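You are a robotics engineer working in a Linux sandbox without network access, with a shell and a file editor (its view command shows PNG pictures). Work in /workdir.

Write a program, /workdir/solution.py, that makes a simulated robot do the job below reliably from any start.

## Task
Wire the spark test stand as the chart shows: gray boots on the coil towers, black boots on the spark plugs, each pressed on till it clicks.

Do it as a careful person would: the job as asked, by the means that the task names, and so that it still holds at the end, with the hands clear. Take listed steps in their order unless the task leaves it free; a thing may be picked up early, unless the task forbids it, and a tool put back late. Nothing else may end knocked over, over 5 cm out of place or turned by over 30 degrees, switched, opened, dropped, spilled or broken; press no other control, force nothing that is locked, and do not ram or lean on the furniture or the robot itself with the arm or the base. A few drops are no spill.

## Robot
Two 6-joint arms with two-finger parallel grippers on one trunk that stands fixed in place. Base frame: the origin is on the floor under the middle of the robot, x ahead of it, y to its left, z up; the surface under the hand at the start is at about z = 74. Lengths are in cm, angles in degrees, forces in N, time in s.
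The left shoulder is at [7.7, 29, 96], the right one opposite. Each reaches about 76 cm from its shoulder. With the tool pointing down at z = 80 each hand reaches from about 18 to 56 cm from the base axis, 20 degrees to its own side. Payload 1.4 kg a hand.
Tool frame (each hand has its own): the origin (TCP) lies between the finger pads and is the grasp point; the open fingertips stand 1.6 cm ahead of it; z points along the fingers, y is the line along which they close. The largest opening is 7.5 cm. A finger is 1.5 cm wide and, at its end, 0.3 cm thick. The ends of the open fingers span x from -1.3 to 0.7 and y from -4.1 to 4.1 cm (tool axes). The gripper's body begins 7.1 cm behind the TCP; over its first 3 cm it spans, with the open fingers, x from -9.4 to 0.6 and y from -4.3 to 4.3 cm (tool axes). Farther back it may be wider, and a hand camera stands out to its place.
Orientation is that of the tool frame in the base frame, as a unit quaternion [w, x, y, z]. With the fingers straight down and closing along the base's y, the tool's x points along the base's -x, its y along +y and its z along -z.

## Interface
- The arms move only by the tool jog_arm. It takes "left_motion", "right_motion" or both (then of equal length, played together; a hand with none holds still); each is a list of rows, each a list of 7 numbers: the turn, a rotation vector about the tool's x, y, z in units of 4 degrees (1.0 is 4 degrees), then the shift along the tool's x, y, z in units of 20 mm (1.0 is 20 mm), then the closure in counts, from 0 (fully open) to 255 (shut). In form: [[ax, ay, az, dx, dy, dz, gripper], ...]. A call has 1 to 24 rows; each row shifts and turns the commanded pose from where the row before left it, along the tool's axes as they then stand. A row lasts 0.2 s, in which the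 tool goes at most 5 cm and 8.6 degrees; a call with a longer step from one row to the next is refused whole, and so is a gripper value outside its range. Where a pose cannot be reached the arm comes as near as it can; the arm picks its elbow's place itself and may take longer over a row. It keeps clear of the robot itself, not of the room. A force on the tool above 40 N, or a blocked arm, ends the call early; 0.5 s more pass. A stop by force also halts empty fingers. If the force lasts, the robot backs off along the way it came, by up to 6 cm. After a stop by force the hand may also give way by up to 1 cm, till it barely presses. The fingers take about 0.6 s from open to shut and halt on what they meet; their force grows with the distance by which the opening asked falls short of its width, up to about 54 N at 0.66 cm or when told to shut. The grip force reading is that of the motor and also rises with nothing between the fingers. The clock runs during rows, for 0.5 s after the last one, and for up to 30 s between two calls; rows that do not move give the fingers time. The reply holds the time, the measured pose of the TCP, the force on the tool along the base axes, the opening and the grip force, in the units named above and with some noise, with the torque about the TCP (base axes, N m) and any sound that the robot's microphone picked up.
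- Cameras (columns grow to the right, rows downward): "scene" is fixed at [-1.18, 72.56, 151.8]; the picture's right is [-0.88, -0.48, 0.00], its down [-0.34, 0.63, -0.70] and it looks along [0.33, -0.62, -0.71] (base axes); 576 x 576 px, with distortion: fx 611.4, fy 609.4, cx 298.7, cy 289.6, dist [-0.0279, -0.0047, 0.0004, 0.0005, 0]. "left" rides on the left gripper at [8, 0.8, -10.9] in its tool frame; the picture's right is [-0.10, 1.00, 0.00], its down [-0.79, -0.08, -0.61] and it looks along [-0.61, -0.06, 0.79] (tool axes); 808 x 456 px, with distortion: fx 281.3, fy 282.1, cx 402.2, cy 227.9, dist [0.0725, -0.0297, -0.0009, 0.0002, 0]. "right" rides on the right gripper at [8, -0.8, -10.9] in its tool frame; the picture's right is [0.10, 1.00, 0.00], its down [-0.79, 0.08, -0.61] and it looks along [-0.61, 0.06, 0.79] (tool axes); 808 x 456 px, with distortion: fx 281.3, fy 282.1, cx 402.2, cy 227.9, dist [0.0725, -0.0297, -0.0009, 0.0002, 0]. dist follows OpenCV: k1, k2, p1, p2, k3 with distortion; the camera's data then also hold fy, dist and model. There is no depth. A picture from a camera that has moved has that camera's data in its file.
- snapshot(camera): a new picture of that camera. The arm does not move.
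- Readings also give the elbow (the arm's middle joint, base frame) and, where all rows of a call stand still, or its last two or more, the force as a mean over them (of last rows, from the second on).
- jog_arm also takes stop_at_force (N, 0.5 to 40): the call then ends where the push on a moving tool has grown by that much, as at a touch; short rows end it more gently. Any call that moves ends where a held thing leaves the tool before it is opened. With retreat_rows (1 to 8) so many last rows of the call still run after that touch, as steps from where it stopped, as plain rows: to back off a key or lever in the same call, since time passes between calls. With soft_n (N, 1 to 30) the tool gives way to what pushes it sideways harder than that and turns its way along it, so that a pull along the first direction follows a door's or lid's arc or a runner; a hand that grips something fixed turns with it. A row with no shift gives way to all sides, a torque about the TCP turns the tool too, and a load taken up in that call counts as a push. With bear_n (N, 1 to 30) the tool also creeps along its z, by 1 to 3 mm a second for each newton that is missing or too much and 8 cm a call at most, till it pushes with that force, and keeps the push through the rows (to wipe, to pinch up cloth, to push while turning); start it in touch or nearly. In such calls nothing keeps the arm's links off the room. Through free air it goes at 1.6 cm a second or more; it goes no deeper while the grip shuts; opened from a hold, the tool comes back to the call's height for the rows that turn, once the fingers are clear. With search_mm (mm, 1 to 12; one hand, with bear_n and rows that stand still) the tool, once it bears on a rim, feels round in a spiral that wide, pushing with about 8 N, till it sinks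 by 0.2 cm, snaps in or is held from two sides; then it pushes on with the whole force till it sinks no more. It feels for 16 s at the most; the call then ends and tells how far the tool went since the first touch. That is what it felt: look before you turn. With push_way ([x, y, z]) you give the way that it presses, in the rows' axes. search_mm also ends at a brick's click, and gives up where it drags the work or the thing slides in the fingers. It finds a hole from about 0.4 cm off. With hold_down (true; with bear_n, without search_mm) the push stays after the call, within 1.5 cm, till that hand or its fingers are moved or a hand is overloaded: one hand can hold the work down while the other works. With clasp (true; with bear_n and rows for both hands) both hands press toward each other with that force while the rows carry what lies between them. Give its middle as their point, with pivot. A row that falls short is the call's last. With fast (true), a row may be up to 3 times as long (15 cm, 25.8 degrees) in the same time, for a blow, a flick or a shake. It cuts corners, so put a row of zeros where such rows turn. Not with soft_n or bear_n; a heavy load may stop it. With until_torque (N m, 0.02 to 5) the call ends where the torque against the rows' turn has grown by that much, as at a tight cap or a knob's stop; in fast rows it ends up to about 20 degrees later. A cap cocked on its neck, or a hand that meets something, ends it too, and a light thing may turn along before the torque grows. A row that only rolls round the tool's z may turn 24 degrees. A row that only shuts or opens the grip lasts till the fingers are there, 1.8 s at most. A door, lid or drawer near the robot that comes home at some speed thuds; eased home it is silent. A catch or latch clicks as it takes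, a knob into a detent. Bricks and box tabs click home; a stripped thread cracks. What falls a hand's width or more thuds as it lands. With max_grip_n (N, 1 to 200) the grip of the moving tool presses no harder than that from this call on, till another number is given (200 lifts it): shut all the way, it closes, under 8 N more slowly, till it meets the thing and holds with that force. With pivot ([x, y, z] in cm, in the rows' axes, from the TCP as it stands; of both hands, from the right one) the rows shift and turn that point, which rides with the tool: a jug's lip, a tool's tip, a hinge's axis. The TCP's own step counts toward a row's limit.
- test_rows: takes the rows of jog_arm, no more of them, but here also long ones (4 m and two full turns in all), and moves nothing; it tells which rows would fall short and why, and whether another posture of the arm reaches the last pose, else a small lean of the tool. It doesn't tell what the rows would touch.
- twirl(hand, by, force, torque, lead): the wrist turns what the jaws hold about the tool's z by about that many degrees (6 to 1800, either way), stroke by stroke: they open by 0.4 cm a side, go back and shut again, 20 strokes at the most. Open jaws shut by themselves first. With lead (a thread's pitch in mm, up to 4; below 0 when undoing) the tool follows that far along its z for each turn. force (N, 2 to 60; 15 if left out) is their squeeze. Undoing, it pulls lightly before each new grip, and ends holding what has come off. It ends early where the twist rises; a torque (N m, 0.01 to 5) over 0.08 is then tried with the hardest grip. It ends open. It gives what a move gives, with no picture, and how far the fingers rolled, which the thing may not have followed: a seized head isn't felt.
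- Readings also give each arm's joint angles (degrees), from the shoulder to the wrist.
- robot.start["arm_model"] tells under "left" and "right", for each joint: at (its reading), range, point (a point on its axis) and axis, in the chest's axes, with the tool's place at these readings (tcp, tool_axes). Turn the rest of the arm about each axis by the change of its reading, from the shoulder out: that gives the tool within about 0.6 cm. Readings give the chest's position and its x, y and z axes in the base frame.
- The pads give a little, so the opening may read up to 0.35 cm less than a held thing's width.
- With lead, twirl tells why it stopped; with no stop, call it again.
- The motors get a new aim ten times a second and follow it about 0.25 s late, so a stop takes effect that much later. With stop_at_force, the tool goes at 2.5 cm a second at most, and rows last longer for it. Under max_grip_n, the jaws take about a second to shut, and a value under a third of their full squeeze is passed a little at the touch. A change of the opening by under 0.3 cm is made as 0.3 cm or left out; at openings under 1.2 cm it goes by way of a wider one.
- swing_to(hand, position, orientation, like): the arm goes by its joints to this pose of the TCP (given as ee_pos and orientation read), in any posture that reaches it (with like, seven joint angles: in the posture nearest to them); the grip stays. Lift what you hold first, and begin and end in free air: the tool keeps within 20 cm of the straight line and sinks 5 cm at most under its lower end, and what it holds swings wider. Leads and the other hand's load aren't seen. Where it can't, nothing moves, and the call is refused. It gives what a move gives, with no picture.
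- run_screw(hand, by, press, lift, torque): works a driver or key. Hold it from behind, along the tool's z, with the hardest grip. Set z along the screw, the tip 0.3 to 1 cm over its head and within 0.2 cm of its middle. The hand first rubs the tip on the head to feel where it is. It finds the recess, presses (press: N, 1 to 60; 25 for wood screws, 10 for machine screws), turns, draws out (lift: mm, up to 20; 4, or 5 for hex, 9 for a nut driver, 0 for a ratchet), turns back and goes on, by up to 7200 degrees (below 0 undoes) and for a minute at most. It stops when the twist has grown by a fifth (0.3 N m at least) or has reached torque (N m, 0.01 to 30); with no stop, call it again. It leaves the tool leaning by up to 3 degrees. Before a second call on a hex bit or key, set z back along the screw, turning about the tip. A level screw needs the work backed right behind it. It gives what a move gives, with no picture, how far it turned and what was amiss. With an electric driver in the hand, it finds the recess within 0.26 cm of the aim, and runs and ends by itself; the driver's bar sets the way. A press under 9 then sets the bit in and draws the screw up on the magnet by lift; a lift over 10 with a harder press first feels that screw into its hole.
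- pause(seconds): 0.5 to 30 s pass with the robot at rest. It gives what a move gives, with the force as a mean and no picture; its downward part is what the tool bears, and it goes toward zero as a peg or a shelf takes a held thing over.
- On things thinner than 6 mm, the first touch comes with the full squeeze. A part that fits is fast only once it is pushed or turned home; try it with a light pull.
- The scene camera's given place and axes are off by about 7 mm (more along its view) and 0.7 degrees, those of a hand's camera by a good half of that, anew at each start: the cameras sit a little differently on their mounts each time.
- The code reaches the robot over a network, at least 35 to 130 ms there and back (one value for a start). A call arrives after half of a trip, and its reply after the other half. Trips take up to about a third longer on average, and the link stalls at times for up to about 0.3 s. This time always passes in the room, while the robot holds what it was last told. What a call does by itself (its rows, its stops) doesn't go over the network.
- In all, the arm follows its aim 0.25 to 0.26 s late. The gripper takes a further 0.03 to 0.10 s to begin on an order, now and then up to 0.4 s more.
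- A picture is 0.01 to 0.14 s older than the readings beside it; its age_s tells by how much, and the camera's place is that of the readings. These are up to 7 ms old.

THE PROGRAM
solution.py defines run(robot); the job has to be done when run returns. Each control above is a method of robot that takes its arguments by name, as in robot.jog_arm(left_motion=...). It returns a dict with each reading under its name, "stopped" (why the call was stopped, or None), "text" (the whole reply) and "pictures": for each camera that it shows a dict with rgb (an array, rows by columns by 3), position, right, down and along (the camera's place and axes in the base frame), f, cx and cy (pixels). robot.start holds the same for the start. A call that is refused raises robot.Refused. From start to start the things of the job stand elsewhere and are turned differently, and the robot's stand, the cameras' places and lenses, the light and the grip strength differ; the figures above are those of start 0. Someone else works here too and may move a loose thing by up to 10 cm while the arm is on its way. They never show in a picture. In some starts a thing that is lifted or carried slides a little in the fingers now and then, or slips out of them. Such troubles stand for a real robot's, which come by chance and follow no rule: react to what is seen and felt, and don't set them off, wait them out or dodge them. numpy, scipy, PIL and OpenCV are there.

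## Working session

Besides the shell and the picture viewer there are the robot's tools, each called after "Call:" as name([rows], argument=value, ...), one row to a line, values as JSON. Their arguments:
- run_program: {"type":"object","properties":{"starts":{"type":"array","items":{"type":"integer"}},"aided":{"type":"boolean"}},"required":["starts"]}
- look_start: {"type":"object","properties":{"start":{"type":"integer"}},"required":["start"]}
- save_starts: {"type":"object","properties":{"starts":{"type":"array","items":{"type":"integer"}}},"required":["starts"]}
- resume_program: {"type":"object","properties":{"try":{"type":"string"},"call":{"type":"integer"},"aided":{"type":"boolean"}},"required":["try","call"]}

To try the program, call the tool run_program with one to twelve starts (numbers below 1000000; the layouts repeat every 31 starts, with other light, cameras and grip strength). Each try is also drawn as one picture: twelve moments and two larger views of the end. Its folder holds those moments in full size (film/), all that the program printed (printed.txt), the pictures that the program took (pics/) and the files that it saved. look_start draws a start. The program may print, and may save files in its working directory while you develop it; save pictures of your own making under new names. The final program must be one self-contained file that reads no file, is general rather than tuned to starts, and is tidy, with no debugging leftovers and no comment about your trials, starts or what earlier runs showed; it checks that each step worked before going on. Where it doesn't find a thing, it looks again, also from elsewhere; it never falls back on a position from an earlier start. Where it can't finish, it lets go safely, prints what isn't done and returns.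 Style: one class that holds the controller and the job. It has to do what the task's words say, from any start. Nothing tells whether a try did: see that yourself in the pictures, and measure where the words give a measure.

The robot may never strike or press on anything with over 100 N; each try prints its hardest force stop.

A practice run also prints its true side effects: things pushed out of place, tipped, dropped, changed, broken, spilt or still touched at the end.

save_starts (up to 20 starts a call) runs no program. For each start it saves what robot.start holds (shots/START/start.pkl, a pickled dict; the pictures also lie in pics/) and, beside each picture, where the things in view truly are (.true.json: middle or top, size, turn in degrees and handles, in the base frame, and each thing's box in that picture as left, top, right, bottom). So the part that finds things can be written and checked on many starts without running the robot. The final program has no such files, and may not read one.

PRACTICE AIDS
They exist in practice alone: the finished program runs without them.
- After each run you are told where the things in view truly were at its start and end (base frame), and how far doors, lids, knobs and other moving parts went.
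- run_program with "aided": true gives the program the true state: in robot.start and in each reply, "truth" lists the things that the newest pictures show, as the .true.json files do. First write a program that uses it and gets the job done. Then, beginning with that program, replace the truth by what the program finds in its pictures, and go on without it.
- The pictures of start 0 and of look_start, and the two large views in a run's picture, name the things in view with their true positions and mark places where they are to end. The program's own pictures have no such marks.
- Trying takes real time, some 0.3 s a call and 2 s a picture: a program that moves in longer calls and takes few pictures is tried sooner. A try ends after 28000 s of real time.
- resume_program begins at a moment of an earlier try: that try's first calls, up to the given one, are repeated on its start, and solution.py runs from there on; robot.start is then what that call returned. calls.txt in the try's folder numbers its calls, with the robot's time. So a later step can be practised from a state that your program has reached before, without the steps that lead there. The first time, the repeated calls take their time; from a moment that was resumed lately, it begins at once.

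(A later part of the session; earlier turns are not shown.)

Call:
run_program(starts=[473,487,491,494,484,477,465,466,470,475,486,493])

```text
start 473: the program ran to its end; ended at 1250 s after 894 calls; force stops 0; side effects: none; picture: runs/034_start473/film.png
truly, at the start (base frame, cm): red ignition lead middle [25.9, 23.5, 74.5]; gray boot middle [24.8, 13.5, 75.0], turned 32.0 degrees; black boot middle [29.2, 13.4, 74.9], turned 112.0 degrees; red ignition lead middle [34.5, -33.3, 74.5]; gray boot middle [27.8, -25.5, 75.0], turned 94.0 degrees; black boot middle [31.4, -23.3, 74.9], turned -151.0 degrees; red ignition lead middle [40.5, 31.5, 74.5]; gray boot middle [37.5, 21.9, 75.0], turned 21.0 degrees; black boot middle [41.8, 21.0, 74.9], turned 101.0 degrees; red ignition lead middle [40.8, -40.9, 74.8]; gray boot middle [39.3, -31.2, 75.2], turned -156.0 degrees; black boot middle [42.0, -30.5, 74.9], turned -175.0 degrees; red ignition lead middle [54.8, 19.7, 74.5]; gray boot middle [54.2, 9.6, 75.0], turned 35.0 degrees; black boot middle [58.6, 9.8, 74.9], turned 116.0 degrees; red ignition lead middle [55.6, -29.9, 74.5]
truly, at the end (base frame, cm): red ignition lead middle [29.7, -8.5, 82.5]; gray boot middle [35.8, -4.0, 77.8], turned -53.0 degrees; black boot middle [41.7, -12.0, 84.4], turned 93.0 degrees; red ignition lead middle [29.3, -19.6, 82.2]; gray boot middle [35.8, -16.0, 77.8], turned 123.0 degrees; black boot middle [41.7, -20.0, 84.4], turned 86.0 degrees; red ignition lead middle [29.3, 5.4, 82.0]; gray boot middle [35.8, 0.0, 77.8], turned 88.0 degrees; black boot middle [41.7, 8.0, 84.4], turned 94.0 degrees; red ignition lead middle [29.4, -15.8, 82.2]; gray boot middle [35.8, -12.0, 77.8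], turned -163.0 degrees; black boot middle [41.7, -16.0, 84.4], turned 86.0 degrees; red ignition lead middle [29.7, 6.1, 81.8]; gray boot middle [35.8, 4.0, 77.8], turned 89.0 degrees; black boot middle [41.7, 4.0, 84.4], turned 93.0 degrees; red ignition lead middle [29.8, -13.5, 82.2]
All leads are wired.
op 20 t 1250.4 real 2446 16 on

start 487: the program ran to its end; ended at 1537 s after 1023 calls; force stops 0; side effects: ht lead b is still touched; picture: runs/034_start487/film.png
truly, at the start (base frame, cm): red ignition lead middle [27.7, 16.6, 75.1]; gray boot middle [23.1, 7.7, 75.0], turned 147.0 degrees; black boot middle [27.4, 6.1, 74.8], turned 162.0 degrees; red ignition lead middle [29.7, -30.5, 74.5]; gray boot middle [22.6, -23.3, 75.0], turned 48.0 degrees; black boot middle [26.0, -20.5, 74.9], turned 129.0 degrees; red ignition lead middle [30.7, 30.8, 74.5]; gray boot middle [31.5, 20.8, 75.0], turned -164.0 degrees; black boot middle [35.8, 21.6, 74.9], turned 53.0 degrees; red ignition lead middle [37.7, -41.4, 74.5]; gray boot middle [32.2, -32.9, 75.1], turned -106.0 degrees; black boot middle [35.0, -31.3, 74.9], turned -157.0 degrees; red ignition lead middle [46.8, 23.1, 74.5]; gray boot middle [45.7, 13.0, 75.0], turned 32.0 degrees; black boot middle [49.9, 13.1, 74.9], turned 8.0 degrees; red ignition lead middle [50.1, -45.1, 74.9]
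truly, at the end (base frame, cm): red ignition lead middle [24.5, -8.6, 82.9]; gray boot middle [30.8, -4.0, 77.8], turned -89.0 degrees; black boot middle [36.6, -12.0, 84.4], turned -104.0 degrees; red ignition lead middle [24.7, -13.3, 83.4]; gray boot middle [30.8, -12.0, 77.8], turned 50.0 degrees; black boot middle [36.7, -16.0, 84.4], turned -73.0 degrees; red ignition lead middle [25.4, -13.9, 83.8]; gray boot middle [30.8, -20.0, 77.8], turned 91.0 degrees; black boot middle [36.7, -8.1, 84.4], turned 92.0 degrees; red ignition lead middle [24.9, -16.5, 83.1]; gray boot middle [30.8, -16.0, 77.8], turned 157.0 degrees; black boot middle [36.7, -20.0, 84.4], turned 90.0 degrees; red ignition lead middle [24.0, 1.6, 82.0]; gray boot middle [30.7, 0.0, 77.8], turned 94.0 degrees; black boot middle [36.0, 0.1, 84.4], turned 91.0 degrees; red ignition lead middle [49.8, -45.1, 75.3]
move H H: the arm was stopped on its way
move H H: the arm was stopped on its way
move H H: the arm was stopped on its way
move H H: the arm was stopped on its way
move H H: the arm was stopped on its way
move A A: no loose lead was found
move A A: the boot isn't where it was seen
op 23 t 1536.5 real 2958 14 on

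start 491: the program ran to its end; ended at 1256 s after 902 calls; force stops 0; side effects: none; picture: runs/034_start491/film.png
truly, at the start (base frame, cm): red ignition lead middle [26.4, 30.0, 74.5]; gray boot middle [28.5, 20.2, 75.0], turned 51.0 degrees; black boot middle [32.7, 21.6, 74.9], turned 26.0 degrees; red ignition lead middle [26.4, -43.2, 74.5]; gray boot middle [28.3, -33.3, 75.0], turned -6.0 degrees; black boot middle [32.5, -34.6, 74.9], turned 2.0 degrees; red ignition lead middle [32.9, 17.4, 75.0]; gray boot middle [26.6, 10.4, 75.1], turned 110.0 degrees; black boot middle [31.0, 10.6, 74.9], turned -169.0 degrees; red ignition lead middle [38.6, -44.0, 74.5]; gray boot middle [37.4, -33.9, 75.0], turned 12.0 degrees; black boot middle [41.9, -33.9, 74.9], turned 19.0 degrees; red ignition lead middle [55.1, 21.0, 74.5]; gray boot middle [51.8, 11.4, 75.0], turned 31.0 degrees; black boot middle [58.2, 10.6, 74.9], turned 175.0 degrees; red ignition lead middle [50.5, -42.1, 74.5]
truly, at the end (base frame, cm): red ignition lead middle [29.2, 5.4, 82.1]; gray boot middle [35.6, 0.0, 77.8], turned 79.0 degrees; black boot middle [41.7, 8.0, 84.4], turned 95.0 degrees; red ignition lead middle [29.6, -5.8, 82.8]; gray boot middle [35.8, -8.0, 77.8], turned -172.0 degrees; black boot middle [41.7, -4.0, 84.4], turned 88.0 degrees; red ignition lead middle [35.9, -4.4, 81.9]; gray boot middle [35.8, -4.0, 77.8], turned -151.0 degrees; black boot middle [41.7, -12.0, 84.3], turned -117.0 degrees; red ignition lead middle [29.4, -16.0, 82.1]; gray boot middle [35.8, -12.0, 77.8], turned 151.0 degrees; black boot middle [41.7, -16.0, 84.4], turned 90.0 degrees; red ignition lead middle [29.7, 3.0, 81.7]; gray boot middle [35.8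, 8.0, 77.8], turned 96.0 degrees; black boot middle [41.7, 0.0, 84.4], turned 94.0 degrees; red ignition lead middle [29.3, -19.9, 82.1]
All leads are wired.
op 20 t 1255.7 real 2653 16 on

start 494: the program ran to its end; ended at 1920 s after 1462 calls; force stops 1, the hardest at 40 N; side effects: none; picture: runs/034_start494/film.png
truly, at the start (base frame, cm): red ignition lead middle [22.1, 36.3, 74.5]; gray boot middle [23.9, 26.4, 75.0], turned 77.0 degrees; black boot middle [28.1, 27.6, 74.9], turned -160.0 degrees; red ignition lead middle [34.3, -29.4, 74.5]; gray boot middle [27.1, -22.3, 75.0], turned 54.0 degrees; black boot middle [30.4, -19.5, 74.9], turned 50.0 degrees; red ignition lead middle [31.1, 24.3, 74.5]; gray boot middle [28.4, 14.3, 75.0], turned 25.0 degrees; black boot middle [32.6, 15.3, 74.9], turned -160.0 degrees; red ignition lead middle [40.0, -37.6, 74.8]; gray boot middle [40.0, -27.7, 75.2], turned -169.0 degrees; black boot middle [42.5, -27.5, 74.9], turned 177.0 degrees; red ignition lead middle [45.3, 33.0, 74.5]; gray boot middle [42.1, 23.5, 75.0], turned 20.0 degrees; black boot middle [46.4, 22.5, 74.9], turned 100.0 degrees; red ignition lead middle [47.9, -37.1, 74.5]
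truly, at the end (base frame, cm): red ignition lead middle [29.3, 10.3, 82.2]; gray boot middle [35.8, 5.0, 77.8], turned 85.0 degrees; black boot middle [41.7, 13.0, 84.3], turned 95.0 degrees; red ignition lead middle [29.3, -14.8, 82.1]; gray boot middle [35.8, -11.0, 77.8], turned -144.0 degrees; black boot middle [41.7, -15.0, 84.3], turned 72.0 degrees; red ignition lead middle [32.5, 0.1, 83.9]; gray boot middle [35.8, 1.0, 77.8], turned -132.0 degrees; black boot middle [41.7, -6.9, 84.3], turned -95.0 degrees; red ignition lead middle [29.4, -10.9, 82.3]; gray boot middle [35.8, -7.0, 77.8], turned -173.0 degrees; black boot middle [41.7, -11.0, 84.4], turned 86.0 degrees; red ignition lead middle [29.7, 11.2, 81.9]; gray boot middle [35.8, 9.0, 77.8], turned 88.0 degrees; black boot middle [41.7, 9.0, 84.4], turned 92.0 degrees; red ignition lead middle [29.6, -0.8, 82.8]
move F F: the boot has turned in the fingers
move F F: the boot wouldn't go on
move F F: the boot wouldn't go on
move F F: the boot wouldn't go on
move B B: the boot wouldn't go on
All leads are wired.
op 25 t 1920.4 real 4267 16 on

start 484: the program ran to its end; ended at 1608 s after 1142 calls; force stops 3, the hardest at 40 N; side effects: none; picture: runs/034_start484/film.png
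truly, at the start (base frame, cm): red ignition lead middle [25.8, 24.1, 74.5]; gray boot middle [22.8, 14.5, 75.0], turned 21.0 degrees; black boot middle [27.1, 13.6, 74.9], turned 101.0 degrees; red ignition lead middle [23.8, -34.4, 74.5]; gray boot middle [24.2, -24.3, 75.0], turned 2.0 degrees; black boot middle [28.6, -25.0, 74.9], turned 10.0 degrees; red ignition lead middle [38.9, 22.2, 74.5]; gray boot middle [37.2, 12.3, 75.0], turned 29.0 degrees; black boot middle [41.7, 12.0, 74.9], turned 109.0 degrees; red ignition lead middle [32.9, -46.4, 74.5]; gray boot middle [36.5, -37.0, 75.0], turned -16.0 degrees; black boot middle [40.5, -39.0, 74.9], turned -8.0 degrees; red ignition lead middle [56.4, 11.8, 74.5]; gray boot middle [52.6, 3.9, 75.0], turned -26.0 degrees; black boot middle [55.9, 1.0, 74.9], turned 119.0 degrees; red ignition lead middle [58.6, -36.3, 74.5]
truly, at the end (base frame, cm): red ignition lead middle [29.2, 0.4, 81.6]; gray boot middle [35.8, -5.0, 77.8], turned 85.0 degrees; black boot middle [41.7, 3.0, 84.4], turned 94.0 degrees; red ignition lead middle [29.4, -20.9, 82.2]; gray boot middle [35.8, -17.0, 77.8], turned 137.0 degrees; black boot middle [41.7, -21.0, 84.3], turned 83.0 degrees; red ignition lead middle [29.7, -13.5, 82.6]; gray boot middle [35.8, -9.0, 77.8], turned -72.0 degrees; black boot middle [41.7, -16.9, 84.4], turned 92.0 degrees; red ignition lead middle [30.3, -12.8, 82.7]; gray boot middle [35.8, -13.0, 77.8], turned -157.0 degrees; black boot middle [41.7, -9.0, 84.4], turned 89.0 degrees; red ignition lead middle [30.2, -3.1, 80.1]; gray boot middle [35.8, 3.0, 77.8], turned 89.0 degrees; black boot middle [41.7, -5.0, 84.4], turned 91.0 degrees; red ignition lead middle [29.8, -18.6, 82.2]
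move A 3: the boot wouldn't go on
All leads are wired.
op 21 t 1607.5 real 3445 16 on

start 477: the program ran to its end; ended at 1956 s after 1194 calls; force stops 0; side effects: none; picture: runs/034_start477/film.png
truly, at the start (base frame, cm): red ignition lead middle [32.8, 26.2, 74.5]; gray boot middle [30.6, 17.9, 75.0], turned -4.0 degrees; black boot middle [32.9, 15.2, 74.9], turned 156.0 degrees; red ignition lead middle [27.6, -29.2, 74.5]; gray boot middle [25.4, -19.4, 75.0], turned 17.0 degrees; black boot middle [29.8, -18.9, 74.9], turned 25.0 degrees; red ignition lead middle [38.4, 38.7, 74.5]; gray boot middle [35.6, 29.0, 75.0], turned 15.0 degrees; black boot middle [40.0, 28.2, 74.9], turned 133.0 degrees; red ignition lead middle [37.2, -35.2, 74.5]; gray boot middle [36.7, -25.1, 75.0], turned 8.0 degrees; black boot middle [41.1, -25.3, 74.9], turned 16.0 degrees; red ignition lead middle [64.4, 25.4, 74.8]; gray boot middle [57.0, 18.8, 75.0], turned 142.0 degrees; black boot middle [58.6, 16.9, 74.9], turned 129.0 degrees; red ignition lead middle [51.8, -28.7, 74.5]
truly, at the end (base frame, cm): red ignition lead middle [29.5, 13.0, 82.4]; gray boot middle [35.8, 10.0, 77.8], turned 90.0 degrees; black boot middle [41.7, 18.0, 84.4], turned 96.0 degrees; red ignition lead middle [30.4, 2.3, 82.9]; gray boot middle [35.8, 2.0, 77.8], turned 88.0 degrees; black boot middle [41.7, 6.0, 84.4], turned 89.0 degrees; red ignition lead middle [29.6, 16.1, 81.8]; gray boot middle [35.8, 14.0, 77.8], turned 89.0 degrees; black boot middle [41.7, 14.0, 84.4], turned 94.0 degrees; red ignition lead middle [29.4, -5.9, 82.2]; gray boot middle [35.8, -2.0, 77.8], turned -95.0 degrees; black boot middle [41.7, -6.0, 84.4], turned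 83.0 degrees; red ignition lead middle [46.8, 34.1, 74.8]; gray boot middle [37.2, 30.0, 75.3], turned 148.0 degrees; black boot middle [37.9, 32.8, 74.9], turned 81.0 degrees; red ignition lead middle [29.4, -9.7, 82.2]
move A A: the fingers missed the cable
move A A: the fingers didn't get down beside the boot
move A A: the cable isn't where it was seen
move A A: the boot isn't where it was seen
move A A: no loose lead was found
move A A: no loose lead was found
move A 3: the gray boot isn't on its tower
op 24 t 1955.7 real 3590 14 on

start 465: the program ran to its end; ended at 1306 s after 983 calls; force stops 0; side effects: none; picture: runs/034_start465/film.png
truly, at the start (base frame, cm): red ignition lead middle [35.6, 47.1, 74.8]; gray boot middle [29.0, 37.8, 75.0], turned 159.0 degrees; black boot middle [41.0, 36.8, 75.0], turned -153.0 degrees; red ignition lead middle [23.7, -25.0, 74.5]; gray boot middle [28.2, -15.9, 75.0], turned -18.0 degrees; black boot middle [31.8, -18.2, 74.9], turned 16.0 degrees; red ignition lead middle [33.8, 34.5, 74.5]; gray boot middle [29.6, 25.3, 75.0], turned 8.0 degrees; black boot middle [33.9, 23.9, 74.9], turned 2.0 degrees; red ignition lead middle [34.1, -30.3, 74.8]; gray boot middle [34.5, -20.2, 75.1], turned -85.0 degrees; black boot middle [30.1, -20.6, 76.1], turned -91.0 degrees; red ignition lead middle [42.6, 41.7, 74.5]; gray boot middle [45.4, 32.1, 75.1], turned 102.0 degrees; black boot middle [49.4, 33.7, 74.9], turned -158.0 degrees; red ignition lead middle [44.9, -23.4, 74.5]
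truly, at the end (base frame, cm): red ignition lead middle [30.1, 21.4, 81.5]; gray boot middle [35.7, 19.0, 77.8], turned 91.0 degrees; black boot middle [41.7, 19.0, 84.3], turned 93.0 degrees; red ignition lead middle [30.3, 7.3, 82.9]; gray boot middle [35.8, 7.0, 77.8], turned -130.0 degrees; black boot middle [41.7, 10.9, 84.4], turned 91.0 degrees; red ignition lead middle [29.8, 6.8, 82.7]; gray boot middle [35.8, 11.0, 77.8], turned -20.0 degrees; black boot middle [41.7, 3.1, 84.4], turned 89.0 degrees; red ignition lead middle [29.8, 1.5, 82.1]; gray boot middle [35.8, -5.0, 77.8], turned -111.0 degrees; black boot middle [41.7, 7.0, 84.4], turned 92.0 degrees; red ignition lead middle [29.6, 18.2, 81.7]; gray boot middle [35.8, 23.0, 77.8], turned 94.0 degrees; black boot middle [41.7, 15.0, 84.4], turned 94.0 degrees; red ignition lead middle [29.4, -1.0, 82.3]
All leads are wired.
op 20 t 1305.8 real 2753 16 on

start 466: the program ran to its end; ended at 1822 s after 1068 calls; force stops 0; side effects: none; picture: runs/034_start466/film.png
truly, at the start (base frame, cm): red ignition lead middle [38.1, 23.1, 74.5]; gray boot middle [34.6, 13.7, 75.0], turned 18.0 degrees; black boot middle [38.9, 12.6, 74.9], turned 98.0 degrees; red ignition lead middle [38.6, -36.0, 74.5]; gray boot middle [32.9, -28.1, 75.0], turned 51.0 degrees; black boot middle [36.5, -25.5, 74.9], turned 58.0 degrees; red ignition lead middle [47.1, 30.9, 74.5]; gray boot middle [42.9, 21.7, 75.0], turned 14.0 degrees; black boot middle [47.2, 20.3, 74.9], turned 95.0 degrees; red ignition lead middle [46.8, -44.2, 74.5]; gray boot middle [41.9, -35.4, 75.0], turned -168.0 degrees; black boot middle [46.0, -33.7, 74.9], turned 35.0 degrees; red ignition lead middle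 [63.7, 14.8, 75.0]; gray boot middle [58.9, 6.7, 75.1], turned 1.0 degrees; black boot middle [62.6, 4.2, 74.9], turned 17.0 degrees; red ignition lead middle [59.1, -28.8, 74.5]
truly, at the end (base frame, cm): red ignition lead middle [35.0, -8.8, 82.2]; gray boot middle [40.8, -4.0, 77.8], turned -52.0 degrees; black boot middle [46.7, -12.0, 84.4], turned 93.0 degrees; red ignition lead middle [34.7, -4.6, 82.5]; gray boot middle [40.8, -8.0, 77.8], turned -143.0 degrees; black boot middle [46.7, -4.0, 84.4], turned 90.0 degrees; red ignition lead middle [34.2, 5.4, 81.6]; gray boot middle [40.8, 0.0, 77.8], turned 89.0 degrees; black boot middle [46.7, 8.0, 84.3], turned 97.0 degrees; red ignition lead middle [34.5, -13.1, 82.5]; gray boot middle [40.8, -12.0, 77.8], turned -93.0 degrees; black boot middle [46.7, -16.0, 84.4], turned 89.0 degrees; red ignition lead middle [28.3, 3.6, 73.9]; gray boot middle [40.8, 8.0, 77.8], turned 90.0 degrees; red ignition lead middle [35.1, -15.4, 82.6]; gray boot middle [40.8, -16.0, 77.8], turned 125.0 degrees
move A 3: the black boot wasn't found
move A 3: the black boot wasn't found
move A 3: the black boot wasn't found
move A 3: the black boot wasn't found
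move A 3: the black boot wasn't found
move A 3: the black boot wasn't found
move A 3: the black boot wasn't found
op 26 t 1822.2 real 3519 15 on

start 470: the program ran to its end; ended at 1311 s after 974 calls; force stops 0; side effects: none; picture: runs/034_start470/film.png
truly, at the start (base frame, cm): red ignition lead middle [32.3, 19.7, 74.7]; gray boot middle [25.6, 11.8, 75.0], turned -20.0 degrees; black boot middle [29.5, 9.8, 74.9], turned -11.0 degrees; red ignition lead middle [33.2, -31.2, 74.5]; gray boot middle [28.3, -22.3, 75.0], turned 34.0 degrees; black boot middle [32.4, -20.6, 74.9], turned 41.0 degrees; red ignition lead middle [34.4, 27.9, 74.5]; gray boot middle [28.1, 20.0, 75.0], turned 0.0 degrees; black boot middle [31.9, 17.6, 74.9], turned 80.0 degrees; red ignition lead middle [41.4, -36.5, 74.5]; gray boot middle [38.1, -27.0, 75.0], turned 24.0 degrees; black boot middle [42.4, -26.0, 74.9], turned 32.0 degrees; red ignition lead middle [59.0, 24.6, 76.1]; gray boot middle [52.9, 16.8, 75.0], turned -13.0 degrees; black boot middle [57.0, 14.5, 74.9], turned -2.0 degrees; red ignition lead middle [48.4, -35.3, 74.5]
truly, at the end (base frame, cm): red ignition lead middle [29.8, -3.1, 82.9]; gray boot middle [35.8, 1.0, 77.8], turned -5.0 degrees; black boot middle [41.6, -7.0, 84.4], turned 92.0 degrees; red ignition lead middle [30.2, -2.3, 82.7]; gray boot middle [35.8, -3.0, 77.8], turned -113.0 degrees; black boot middle [41.7, 1.0, 84.4], turned 87.0 degrees; red ignition lead middle [29.3, 10.1, 82.6]; gray boot middle [35.8, 5.0, 77.8], turned 85.0 degrees; black boot middle [41.7, 13.0, 84.4], turned 94.0 degrees; red ignition lead middle [29.4, -11.0, 82.1]; gray boot middle [35.8, -7.0, 77.8], turned 111.0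 degrees; black boot middle [41.7, -11.0, 84.3], turned 81.0 degrees; red ignition lead middle [29.6, 10.5, 82.4]; gray boot middle [35.8, 9.0, 77.8], turned -92.0 degrees; black boot middle [41.7, 9.0, 84.4], turned -97.0 degrees; red ignition lead middle [29.3, -14.7, 82.2]
move H H: the boot isn't where it was seen
All leads are wired.
op 21 t 1311.4 real 2697 16 on

start 475: the program ran to its end; ended at 1973 s after 1231 calls; force stops 0; side effects: none; picture: runs/034_start475/film.png
truly, at the start (base frame, cm): red ignition lead middle [29.8, 29.2, 74.5]; gray boot middle [28.5, 19.2, 75.0], turned 31.0 degrees; black boot middle [32.9, 19.1, 74.9], turned 111.0 degrees; red ignition lead middle [32.6, -34.5, 74.5]; gray boot middle [26.3, -26.5, 75.0], turned 43.0 degrees; black boot middle [30.0, -24.2, 74.9], turned 51.0 degrees; red ignition lead middle [39.3, 41.9, 74.5]; gray boot middle [38.2, 31.8, 75.0], turned 32.0 degrees; black boot middle [42.6, 31.8, 74.9], turned 112.0 degrees; red ignition lead middle [35.3, -23.3, 74.5]; gray boot middle [28.6, -15.8, 75.0], turned 46.0 degrees; black boot middle [32.2, -13.2, 74.9], turned 54.0 degrees; red ignition lead middle [53.8, 28.8, 74.7]; gray boot middle [52.4, 18.9, 75.0], turned -175.0 degrees; black boot middle [56.5, 18.6, 74.9], turned -177.0 degrees; red ignition lead middle [53.9, -24.2, 74.5]
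truly, at the end (base frame, cm): red ignition lead middle [29.7, 1.5, 82.6]; gray boot middle [35.8, 6.0, 77.8], turned -69.0 degrees; black boot middle [41.7, -1.9, 84.4], turned 91.0 degrees; red ignition lead middle [29.4, -5.8, 82.3]; gray boot middle [35.8, -2.0, 77.8], turned -131.0 degrees; black boot middle [41.7, -6.0, 84.4], turned 82.0 degrees; red ignition lead middle [29.7, 17.0, 82.7]; gray boot middle [36.2, 11.9, 78.4], turned 0.0 degrees; black boot middle [41.7, 18.0, 84.4], turned 91.0 degrees; red ignition lead middle [30.4, 2.2, 82.7]; gray boot middle [35.8, 2.0, 77.8], turned -115.0 degrees; black boot middle [41.7, 6.0, 84.4], turned 86.0 degrees; red ignition lead middle [29.8, 16.7, 81.3]; gray boot middle [35.8, 14.0, 77.8], turned 92.0 degrees; black boot middle [41.7, 14.1, 84.4], turned 92.0 degrees; red ignition lead middle [29.3, -9.6, 82.3]
move B B: the boot isn't where it was seen
move A A: the fingers didn't shut on the boot alone
move A 3: the hand can't get at the boot
move A 3: the hand can't get at the boot
move A 3: the boot isn't where it was seen
move A 3: the fingers missed the cable
move A 3: the black boot wasn't found
op 25 t 1972.9 real 3937 15 on

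start 486: the program ran to its end; ended at 1496 s after 1057 calls; force stops 0; side effects: none; picture: runs/034_start486/film.png
truly, at the start (base frame, cm): red ignition lead middle [32.3, 44.8, 74.7]; gray boot middle [25.6, 37.0, 75.0], turned 146.0 degrees; black boot middle [30.7, 34.3, 75.0], turned -120.0 degrees; red ignition lead middle [29.1, -26.1, 74.5]; gray boot middle [25.2, -16.8, 75.0], turned 27.0 degrees; black boot middle [29.4, -15.5, 74.9], turned 35.0 degrees; red ignition lead middle [36.2, 41.1, 74.8]; gray boot middle [36.1, 31.0, 75.0], turned -169.0 degrees; black boot middle [39.6, 31.2, 74.9], turned -172.0 degrees; red ignition lead middle [33.5, -15.3, 74.5]; gray boot middle [28.7, -6.4, 75.0], turned 33.0 degrees; black boot middle [32.8, -4.8, 74.9], turned 41.0 degrees; red ignition lead middle [48.9, 44.6, 74.5]; gray boot middle [47.3, 34.7, 75.0], turned 29.0 degrees; black boot middle [51.7, 34.4, 74.9], turned 110.0 degrees; red ignition lead middle [43.6, -25.3, 74.5]
truly, at the end (base frame, cm): red ignition lead middle [29.6, 18.3, 81.9]; gray boot middle [35.8, 23.0, 77.8], turned 85.0 degrees; black boot middle [41.7, 15.0, 84.4], turned 94.0 degrees; red ignition lead middle [29.4, -0.9, 82.2]; gray boot middle [35.8, 3.0, 77.8], turned -117.0 degrees; black boot middle [41.7, -1.1, 84.4], turned 86.0 degrees; red ignition lead middle [29.3, 20.4, 82.1]; gray boot middle [35.8, 15.0, 77.8], turned 82.0 degrees; black boot middle [41.7, 23.0, 84.3], turned -114.0 degrees; red ignition lead middle [30.2, 7.1, 82.8]; gray boot middle [35.8, 7.0, 77.8], turned 159.0 degrees; black boot middle [41.7, 10.9, 84.4], turned 90.0 degrees; red ignition lead middle [29.8, 6.7, 82.4]; gray boot middle [35.8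, 11.0, 77.8], turned 18.0 degrees; black boot middle [41.7, 3.0, 84.4], turned 90.0 degrees; red ignition lead middle [29.3, -4.7, 82.2]
move B B: the fingers didn't get down beside the boot
All leads are wired.
op 21 t 1495.8 real 2963 16 on

start 493: the program ran to its end; ended at 2069 s after 1447 calls; force stops 14, the hardest at 52 N; side effects: ht lead a is still touched; ht lead is still touched; picture: runs/034_start493/film.png
truly, at the start (base frame, cm): red ignition lead middle [22.8, 35.1, 74.5]; gray boot middle [19.7, 25.5, 75.0], turned 20.0 degrees; black boot middle [24.0, 24.6, 74.9], turned 101.0 degrees; red ignition lead middle [29.4, -30.2, 74.5]; gray boot middle [23.8, -22.3, 75.0], turned 53.0 degrees; black boot middle [27.3, -19.6, 74.9], turned 98.0 degrees; red ignition lead middle [31.9, 43.4, 74.5]; gray boot middle [31.6, 33.3, 75.0], turned 37.0 degrees; black boot middle [36.0, 33.6, 74.9], turned -170.0 degrees; red ignition lead middle [36.2, -36.4, 74.5]; gray boot middle [32.6, -27.0, 75.0], turned 130.0 degrees; black boot middle [36.9, -25.8, 74.9], turned 30.0 degrees; red ignition lead middle [47.9, 30.4, 74.5]; gray boot middle [48.6, 20.7, 75.1], turned 59.0 degrees; black boot middle [53.1, 21.0, 74.9], turned 93.0 degrees; red ignition lead middle [50.1, -22.5, 74.5]
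truly, at the end (base frame, cm): red ignition lead middle [23.7, 11.4, 81.1]; gray boot middle [30.7, 10.0, 77.8], turned 86.0 degrees; red ignition lead middle [24.7, 5.5, 82.2]; gray boot middle [30.8, 2.0, 77.8], turned 90.0 degrees; black boot middle [36.7, 5.9, 84.4], turned 90.0 degrees; red ignition lead middle [24.9, 0.7, 81.8]; gray boot middle [30.8, 6.0, 77.8], turned -67.0 degrees; black boot middle [36.7, -2.0, 84.4], turned 101.0 degrees; red ignition lead middle [24.4, -5.7, 82.1]; gray boot middle [30.8, -2.0, 77.8], turned 90.0 degrees; black boot middle [36.7, -6.0, 84.4], turned 90.0 degrees; red ignition lead middle [18.6, 14.8, 75.8]; gray boot middle [28.7, 13.9, 77.3], turned 90.0 degrees; black boot middle [27.9, 20.8, 74.9], turned 100.0 degrees; red ignition lead middle [24.8, -3.3, 81.8]; gray boot middle [30.7, -10.0, 77.8], turned -101.0 degrees
move D 3: the boot isn't where it was seen
move E E: the boot has turned in the fingers
move C C: the boot wouldn't go on
move B B: the hand met something before the post
move B B: the boot has turned in the fingers
move B B: the boot has turned in the fingers
move B B: the boot wouldn't go on
op 21 t 2068.8 real 4403 12 on
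```

```bash
cd /workdir; for s in 487 466 475 493; do echo "--- $s"; grep -n "NOTE\|!!\|== op\|# LAY\|# DRAW\|# PINCH look" runs/034_start$s/log.txt | grep -v "snap\|swing\|changed by as much" | cut -c1-170 | awk '{printf "%s | ", $0} END {print ""}' | sed 's/  */ /g; s/ real [0-9]*//g' | fold -w 3000; done
```

```text
--- 487
9:== op 0 D->D c10 t21 | 67:== op 1 D->3 c55 t100 | 114:== op 2 E->E c94 t147 | 175:== op 3 E->4 c143 t231 | 224:== op 4 F->F c186 t289 | 242: # PINCH look 46 | 267: # PINCH look 51 | 303: # LAY (-1, -0.0) | 366:== op 5 F->5 c302 t499 | 412:== op 6 G->G c341 t546 | 470:== op 7 G->6 c388 t608 | 516:== op 8 H->H c429 t656 | 564: # LAY (-1, -1.3) | 567: !! call 471 None ["left hand out of reach, approached as far as the arm can: row 9 (row 9: the arm would meet the robot's body; short by 2.8 cm and 0.0 degrees) | 569: # NOTE c471 look 110 the arm was stopped on its way | 570: !! call 472 None ["left hand out of reach, approached as far as the arm can: row 1 (row 1: the arm would meet the robot's body; short by 2.2 cm and 0.0 degrees) | 571: !! call 473 None ['heard: thud'] | 572: !! call 474 None ["left hand out of reach, approached as far as the arm can: row 2 (row 2: the arm would meet the robot's body; short by 1.1 cm and 0.0 degrees) | 574: !! call 475 None ["left hand out of reach, approached as far as the arm can: row 1 (row 1: the arm would meet the robot's body; short by 0.9 cm and 0.0 degrees) | 576:== op 9 H->H c475 t751 | 577: !! call 476 None ['left hand out of reach, approached as far as the arm can: row 6 (row 6: the arm would meet the other arm; short by 0.7 cm and 0.0 degrees)'] | 578: # NOTE c476 look 110 the arm was stopped on its way | 579: !! call 477 None ['left hand out of reach, approached as far as the arm can: row 1 (row 1: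 the arm would meet the other arm; short by 1.2 cm and 0.0 degrees)'] | 581: !! call 478 None ['left hand out of reach, approached as far as the arm can: row 2 (row 2: the arm would meet the other arm; short by 1.0 cm and 0.0 degrees)'] | 583:== op 10 H->H c478 t754 | 584: !! call 479 None ['left hand out of reach, approached as far as the arm can: row 1 (row 1: the arm would meet the other arm; short by 3.1 cm and 0.0 degrees)'] | 585: # NOTE c479 look 110 the arm was stopped on its way | 586: !! call 480 None ['left hand out of reach, approached as far as the arm can: row 1 (row 1: the arm would meet the other arm; short by 1.3 cm and 0.0 degrees)'] | 588: !! call 481 None ['left hand out of reach, approached as far as the arm can: row 1 (row 1: the arm would meet the other arm; short by 0.9 cm and 0.0 degrees)'] | 590:== op 11 H->H c481 t757 | 591: !! call 482 None ['left hand out of reach, approached as far as the arm can: row 1 (row 1: the arm would meet the other arm; short by 2.8 cm and 0.0 degrees)'] | 592: # NOTE c482 look 110 the arm was stopped on its way | 593: !! call 483 None ['left hand out of reach, approached as far as the arm can: row 1 (row 1: the arm would meet the other arm; short by 1.2 cm and 0.0 degrees)'] | 595: !! call 484 None ['left hand out of reach, approached as far as the arm can: row 1 (row 1: the arm would meet the other arm; short by 1.0 cm and 0.0 degrees)'] | 597:== op 12 H->H c484 t759 | 598: !! call 485 None ['left hand out of reach, approached as far as the arm can: 
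row 1 (row 1: the arm would meet the other arm; short by 3.0 cm and 0.0 degrees)'] | 599: # NOTE c485 look 110 the arm was stopped on its way | 600: !! call 486 None ['left hand out of reach, approached as far as the arm can: row 1 (row 1: the arm would meet the other arm; short by 1.2 cm and 0.0 degrees)'] | 602: !! call 487 None ['left hand out of reach, approached as far as the arm can: row 2 (row 2: the arm would meet the other arm; short by 0.5 cm and 0.0 degrees)'] | 604:== op 13 H->H c487 t762 | 664:== op 14 G->8 c538 t841 | 712:== op 15 F->7 c579 t883 | 759:== op 16 D->6 c618 t922 | 808:== op 17 H->5 c662 t966 | 858:== op 18 C->C c705 t1022 | 875: # PINCH look 148 | 942:== op 19 C->3 c777 t1134 | 958: # DRAW b[-3.06 13.8 0.8 ] yaw19 up0 m1.04 (-2.5, 0, 0) left 0.0 [-7.59 12.26 1.72] y19 l0 p-4 | 959: # PINCH look 161 | 1010:== op 20 B->B c830 t1206 | 1035: # LAY (1, 1.3) | 1097:== op 21 B->2 c906 t1318 | 1146:== op 22 A->A c948 t1371 | 1177: # NOTE c978 look 207 no loose lead was found | 1180:== op 23 A->A c981 t1444 | 1225: # NOTE c1023 look 223 the boot isn't where it was seen | 
--- 466
9:== op 0 D->D c10 t20 | 71:== op 1 D->3 c58 t99 | 115:== op 2 E->E c92 t141 | 176:== op 3 E->4 c139 t223 | 225:== op 4 F->F c179 t272 | 283:== op 5 F->5 c223 t336 | 328:== op 6 G->G c261 t383 | 344: # PINCH look 64 | 410: !! call 330 stopped in row 2 (right hand): the arm was blocked; the commanded pose is now the measured one ['stopped in row 2 (right hand): the arm was blocked; | 450:== op 7 G->6 c366 t525 | 497:== op 8 H->H c405 t573 | 512: # PINCH look 89 | 577:== op 9 G->8 c472 t672 | 624:== op 10 F->7 c510 t711 | 676:== op 11 D->6 c552 t753 | 724:== op 12 H->5 c592 t796 | 774:== op 13 C->C c635 t849 | 831:== op 14 C->3 c680 t919 | 875:== op 15 B->B c719 t969 | 891: # PINCH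 look 146 | 915: # PINCH look 151 | 979:== op 16 B->2 c812 t1111 | 1028:== op 17 A->A c854 t1165 | 1097:== op 18 C->1 c919 t1270 | 1142:== op 19 A->3 c959 t1313 | 1158: # NOTE c971 look 195 the black boot wasn't found | 1161:== op 20 A->3 c974 t1391 | 1177: # NOTE c986 look 201 the black boot wasn't found | 1180:== op 21 A->3 c988 t1460 | 1196: # NOTE c1000 look 207 the black boot wasn't found | 1199:== op 22 A->3 c1002 t1527 | 1215: # NOTE c1014 look 213 the black boot wasn't found | 1218:== op 23 A->3 c1016 t1591 | 1234: # NOTE c1028 look 219 the black boot wasn't found | 1237:== op 24 A->3 c1030 t1662 | 1253: # NOTE c1042 look 225 the black boot wasn't found | 1256:== op 25 inspect look 226 | 1270:== op 26 A->3 c1056 t1763 | 1286: # NOTE c1068 look 236 the black boot wasn't found | 
--- 475
9:== op 0 D->D c10 t21 | 68:== op 1 D->3 c55 t104 | 112:== op 2 E->E c93 t152 | 171:== op 3 E->4 c140 t236 | 220:== op 4 F->F c180 t287 | 278:== op 5 F->5 c226 t358 | 327:== op 6 G->G c269 t410 | 343: # PINCH look 65 | 406:== op 7 G->6 c335 t517 | 453:== op 8 H->H c375 t566 | 479: # LAY (-1, -0.0) | 540:== op 9 G->8 c443 t666 | 586:== op 10 F->7 c482 t707 | 631:== op 11 D->6 c518 t746 | 679:== op 12 H->5 c559 t790 | 727:== op 13 C->C c602 t846 | 785:== op 14 C->3 c649 t922 | 830:== op 15 B->B c688 t973 | 845: # PINCH look 147 | 871: # PINCH look 152 | 904: # NOTE c748 look 158 the boot isn't where it was seen | 907:== op 16 B->B c750 t1105 | 923: # PINCH look 163 | 991:== op 17 B->2 c824 t1216 | 1040:== op 18 A->A c867 t1271 | 1054: # PINCH look 187 | 1086: # NOTE c904 look 194 the fingers didn't shut on the boot alone | 1089:== op 19 A->A c908 t1340 | 1103: # PINCH look 199 | 1207:== op 20 C->1 c1015 t1482 | 1253:== op 21 A->3 c1054 t1524 | 1269: # DRAW b[-2.99 5.35 0.86] yaw-26 up-0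 m1.01 (-4, 3, 0) left 2.24 [-7.28 7.46 1.93] y-44 l-8 p11 | 1270: # PINCH look 220 | 1293: # DRAW b[-3.04 5.3 0.91] yaw-30 up1 m1.04 (-6, 0, 0) right 2.3 [-7.18 7.68 1.76] y-30 l0 p11 | 1295: # PINCH look 223 | 1301: !! call 1088 None ["right hand out of reach, approached as far as the arm can: row 4 (row 4: the arm would meet the robot's body; short by 0.5 cm and 0.0 degre | 1314: # NOTE c1102 look 225 the hand can't get at the boot | 1317:== op 22 A->3 c1104 t1629 | 1333: # DRAW b[-3.06 5.5 0.85] yaw-30 up-0 m1.04 (-4, 3, 0) left 1.51 [-7.22 7.87 1.76] y-48 l0 p11 | 1334: # PINCH look 228 | 1340: !! call 1118 None ["left hand out of reach, approached as far as the arm can: row 4 (row 4: the arm would meet the robot's body; short by 0.8 cm and 0.0 degree | 1359: # DRAW b[-3. 5.33 0.89] yaw-27 up0 m1.01 (-4, 3, 0) left 2.27 [-7.26 7.51 1.93] y-45 l-8 p11 | 1360: # PINCH look 231 | 1376: # NOTE c1146 look 233 the hand can't get at the boot | 1379:== op 23 A->3 c1148 t1719 | 1395: # DRAW b[-3.01 5.65 0.84] yaw-29 up-1 m1.04 (-4, 0, 0) left 1.46 [-7.19 7.99 1.76] y-47 l0 p11 | 1396: # PINCH look 236 | 1402: !! call 1161 None ["left hand out of reach, approached as far as the arm can: row 3 (row 3: the arm would meet the robot's body; short by 0.5 cm and 0.0 degree | 1429: # NOTE c1176 look 241 the boot isn't where it was seen | 1432:== op 24 A->3 c1179 t1812 | 1453: # DRAW b[-4.44 5.88 3.32] yaw-29 up-2 m0.73 (-6, 0, 0) left 0.08 [-8.63 8.18 3.47] y-29 l0 p5 | 1454: # PINCH look 246 | 1482: # DRAW b[-4.63 5.47 3.09] yaw-37 up-4 m1.04 (-6, 0, 0) left 0.08 [-8.46 8.31 3.47] y-37 l-8 p5 | 1483: # PINCH look 251 | 1488: # NOTE c1215 look 251 the fingers missed the cable | 1491:== op 25 A->3 c1218 t1921 | 1507: # NOTE c1231 look 257 the black boot wasn't found | 
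--- 493
9:== op 0 D->D c10 t22 | 68:== op 1 D->3 c56 t105 | 84: # DRAW b[-3.07 9.71 0.87] yaw19 up-2 m1.02 (-2.5, 0, 0) left 0.27 [-7.6 8.19 1.96] y19 l-8 p-10 | 85: # PINCH look 17 | 110: # DRAW b[-3.05 11.49 0.86] yaw27 up-1 m1.04 (-2.5, 0, 0) left 0.1 [-7.32 9.34 1.96] y27 l-8 p-10 | 111: # PINCH look 20 | 135: # NOTE c101 look 24 the boot isn't where it was seen | 138:== op 2 D->3 c104 t197 | 183:== op 3 E->E c145 t265 | 216: # NOTE c168 look 40 the boot has turned in the fingers | 219:== op 4 E->E c174 t339 | 277:== op 5 E->4 c219 t409 | 326:== op 6 F->F c261 t462 | 383:== op 7 F->5 c307 t530 | 399: # DRAW b[ -3.05 -14.6 0.81] yaw-22 up-1 m1.02 (-1, -4, 0) right 0.0 [ -7.47 -12.77 1.72] y-22 l0 p-4 | 400: # PINCH look 71 | 452:== op 8 G->G c361 t608 | 508:== op 9 G->6 c408 t680 | 554:== op 10 H->H c448 t730 | 569: # PINCH look 102 | 603: # LAY (-1, -0.0) | 660: !! call 535 stopped in row 2 (right hand): the force on the tool passed its limit at 40 N (the readings are from after the stop); the commanded pose is now the | 701:== op 11 G->8 c573 t910 | 749:== op 12 F->7 c614 t953 | 796:== op 13 D->6 c652 t994 | 842:== op 14 H->5 c689 t1035 | 890:== op 15 C->C c731 t1091 | 908: # PINCH look 148 | 970: !! call 793 stopped in row 2 (left hand): the force on the tool passed its limit at 40 N (the readings are from after the stop); the commanded pose is now the m | 1001: !! call 823 stopped in row 2 (left hand): the force on the tool passed its limit at 40 N (the readings are from after the stop); the commanded pose is now the | 1036: !! call 856 stopped in row 2 (left hand): the force on the tool passed its limit at 43 N (the readings are from after the stop); the commanded pose is now the | 1085: # NOTE c899 look 161 the boot wouldn't go on | 1088:== op 16 C->C c905 t1324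 | 1143: !! call 947 stopped in row 2 (left hand): the force on the tool passed its limit at 40 N (the readings are from after the stop); the commanded pose is now the | 1177: !! call 978 stopped in row 2 (left hand): the force on the tool passed its limit at 40 N (the readings are from after the stop); the commanded pose is now the | 1219:== op 17 C->3 c1017 t1461 | 1236: # DRAW b[-3.04 14.57 0.74] yaw23 up-1 m1.04 (-1, 4, 0) left 0.12 [-7.46 12.73 1.96] y23 l-8 p-10 | 1237: # PINCH look 176 | 1289:== op 18 B->B c1070 t1544 | 1316: # LAY (1, 0.0) | 1375: !! call 1137 stopped in row 2 (left hand): the force on the tool passed its limit at 42 N (the readings are from after the stop); the commanded pose is now the | 1408: !! call 1170 stopped in row 2 (left hand): the force on the tool passed its limit at 40 N (the readings are from after the stop); the commanded pose is now the | 1444: !! call 1204 stopped in row 2 (left hand): the force on the tool passed its limit at 40 N (the readings are from after the stop); the commanded pose is now the | 1460: !! call 1218 stopped in row 3 (left hand): the force on the tool passed its limit at 40 N (the readings are from after the stop); the command
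ed pose is now the | 1462: # NOTE c1218 look 202 the hand met something before the post | 1463: !! call 1219 stopped in row 4 (left hand): the force on the tool passed its limit at 52 N (the readings are from after the stop); the commanded pose is now the | 1466:== op 19 B->B c1222 t1743 | 1504: # NOTE c1256 look 212 the boot has turned in the fingers | 1507:== op 20 B->B c1263 t1822 | 1544: # NOTE c1292 look 221 the boot has turned in the fingers | 1547:== op 21 B->B c1298 t1892 | 1599: !! call 1343 stopped in row 2 (left hand): the force on the tool passed its limit at 40 N (the readings are from after the stop); the commanded pose is now the | 1629: !! call 1371 stopped in row 2 (left hand): the force on the tool passed its limit at 40 N (the readings are from after the stop); the commanded pose is now the | 1661: !! call 1402 stopped in row 2 (left hand): the force on the tool passed its limit at 40 N (the readings are from after the stop); the commanded pose is now the | 1709: # NOTE c1447 look 234 the boot wouldn't go on | 
```

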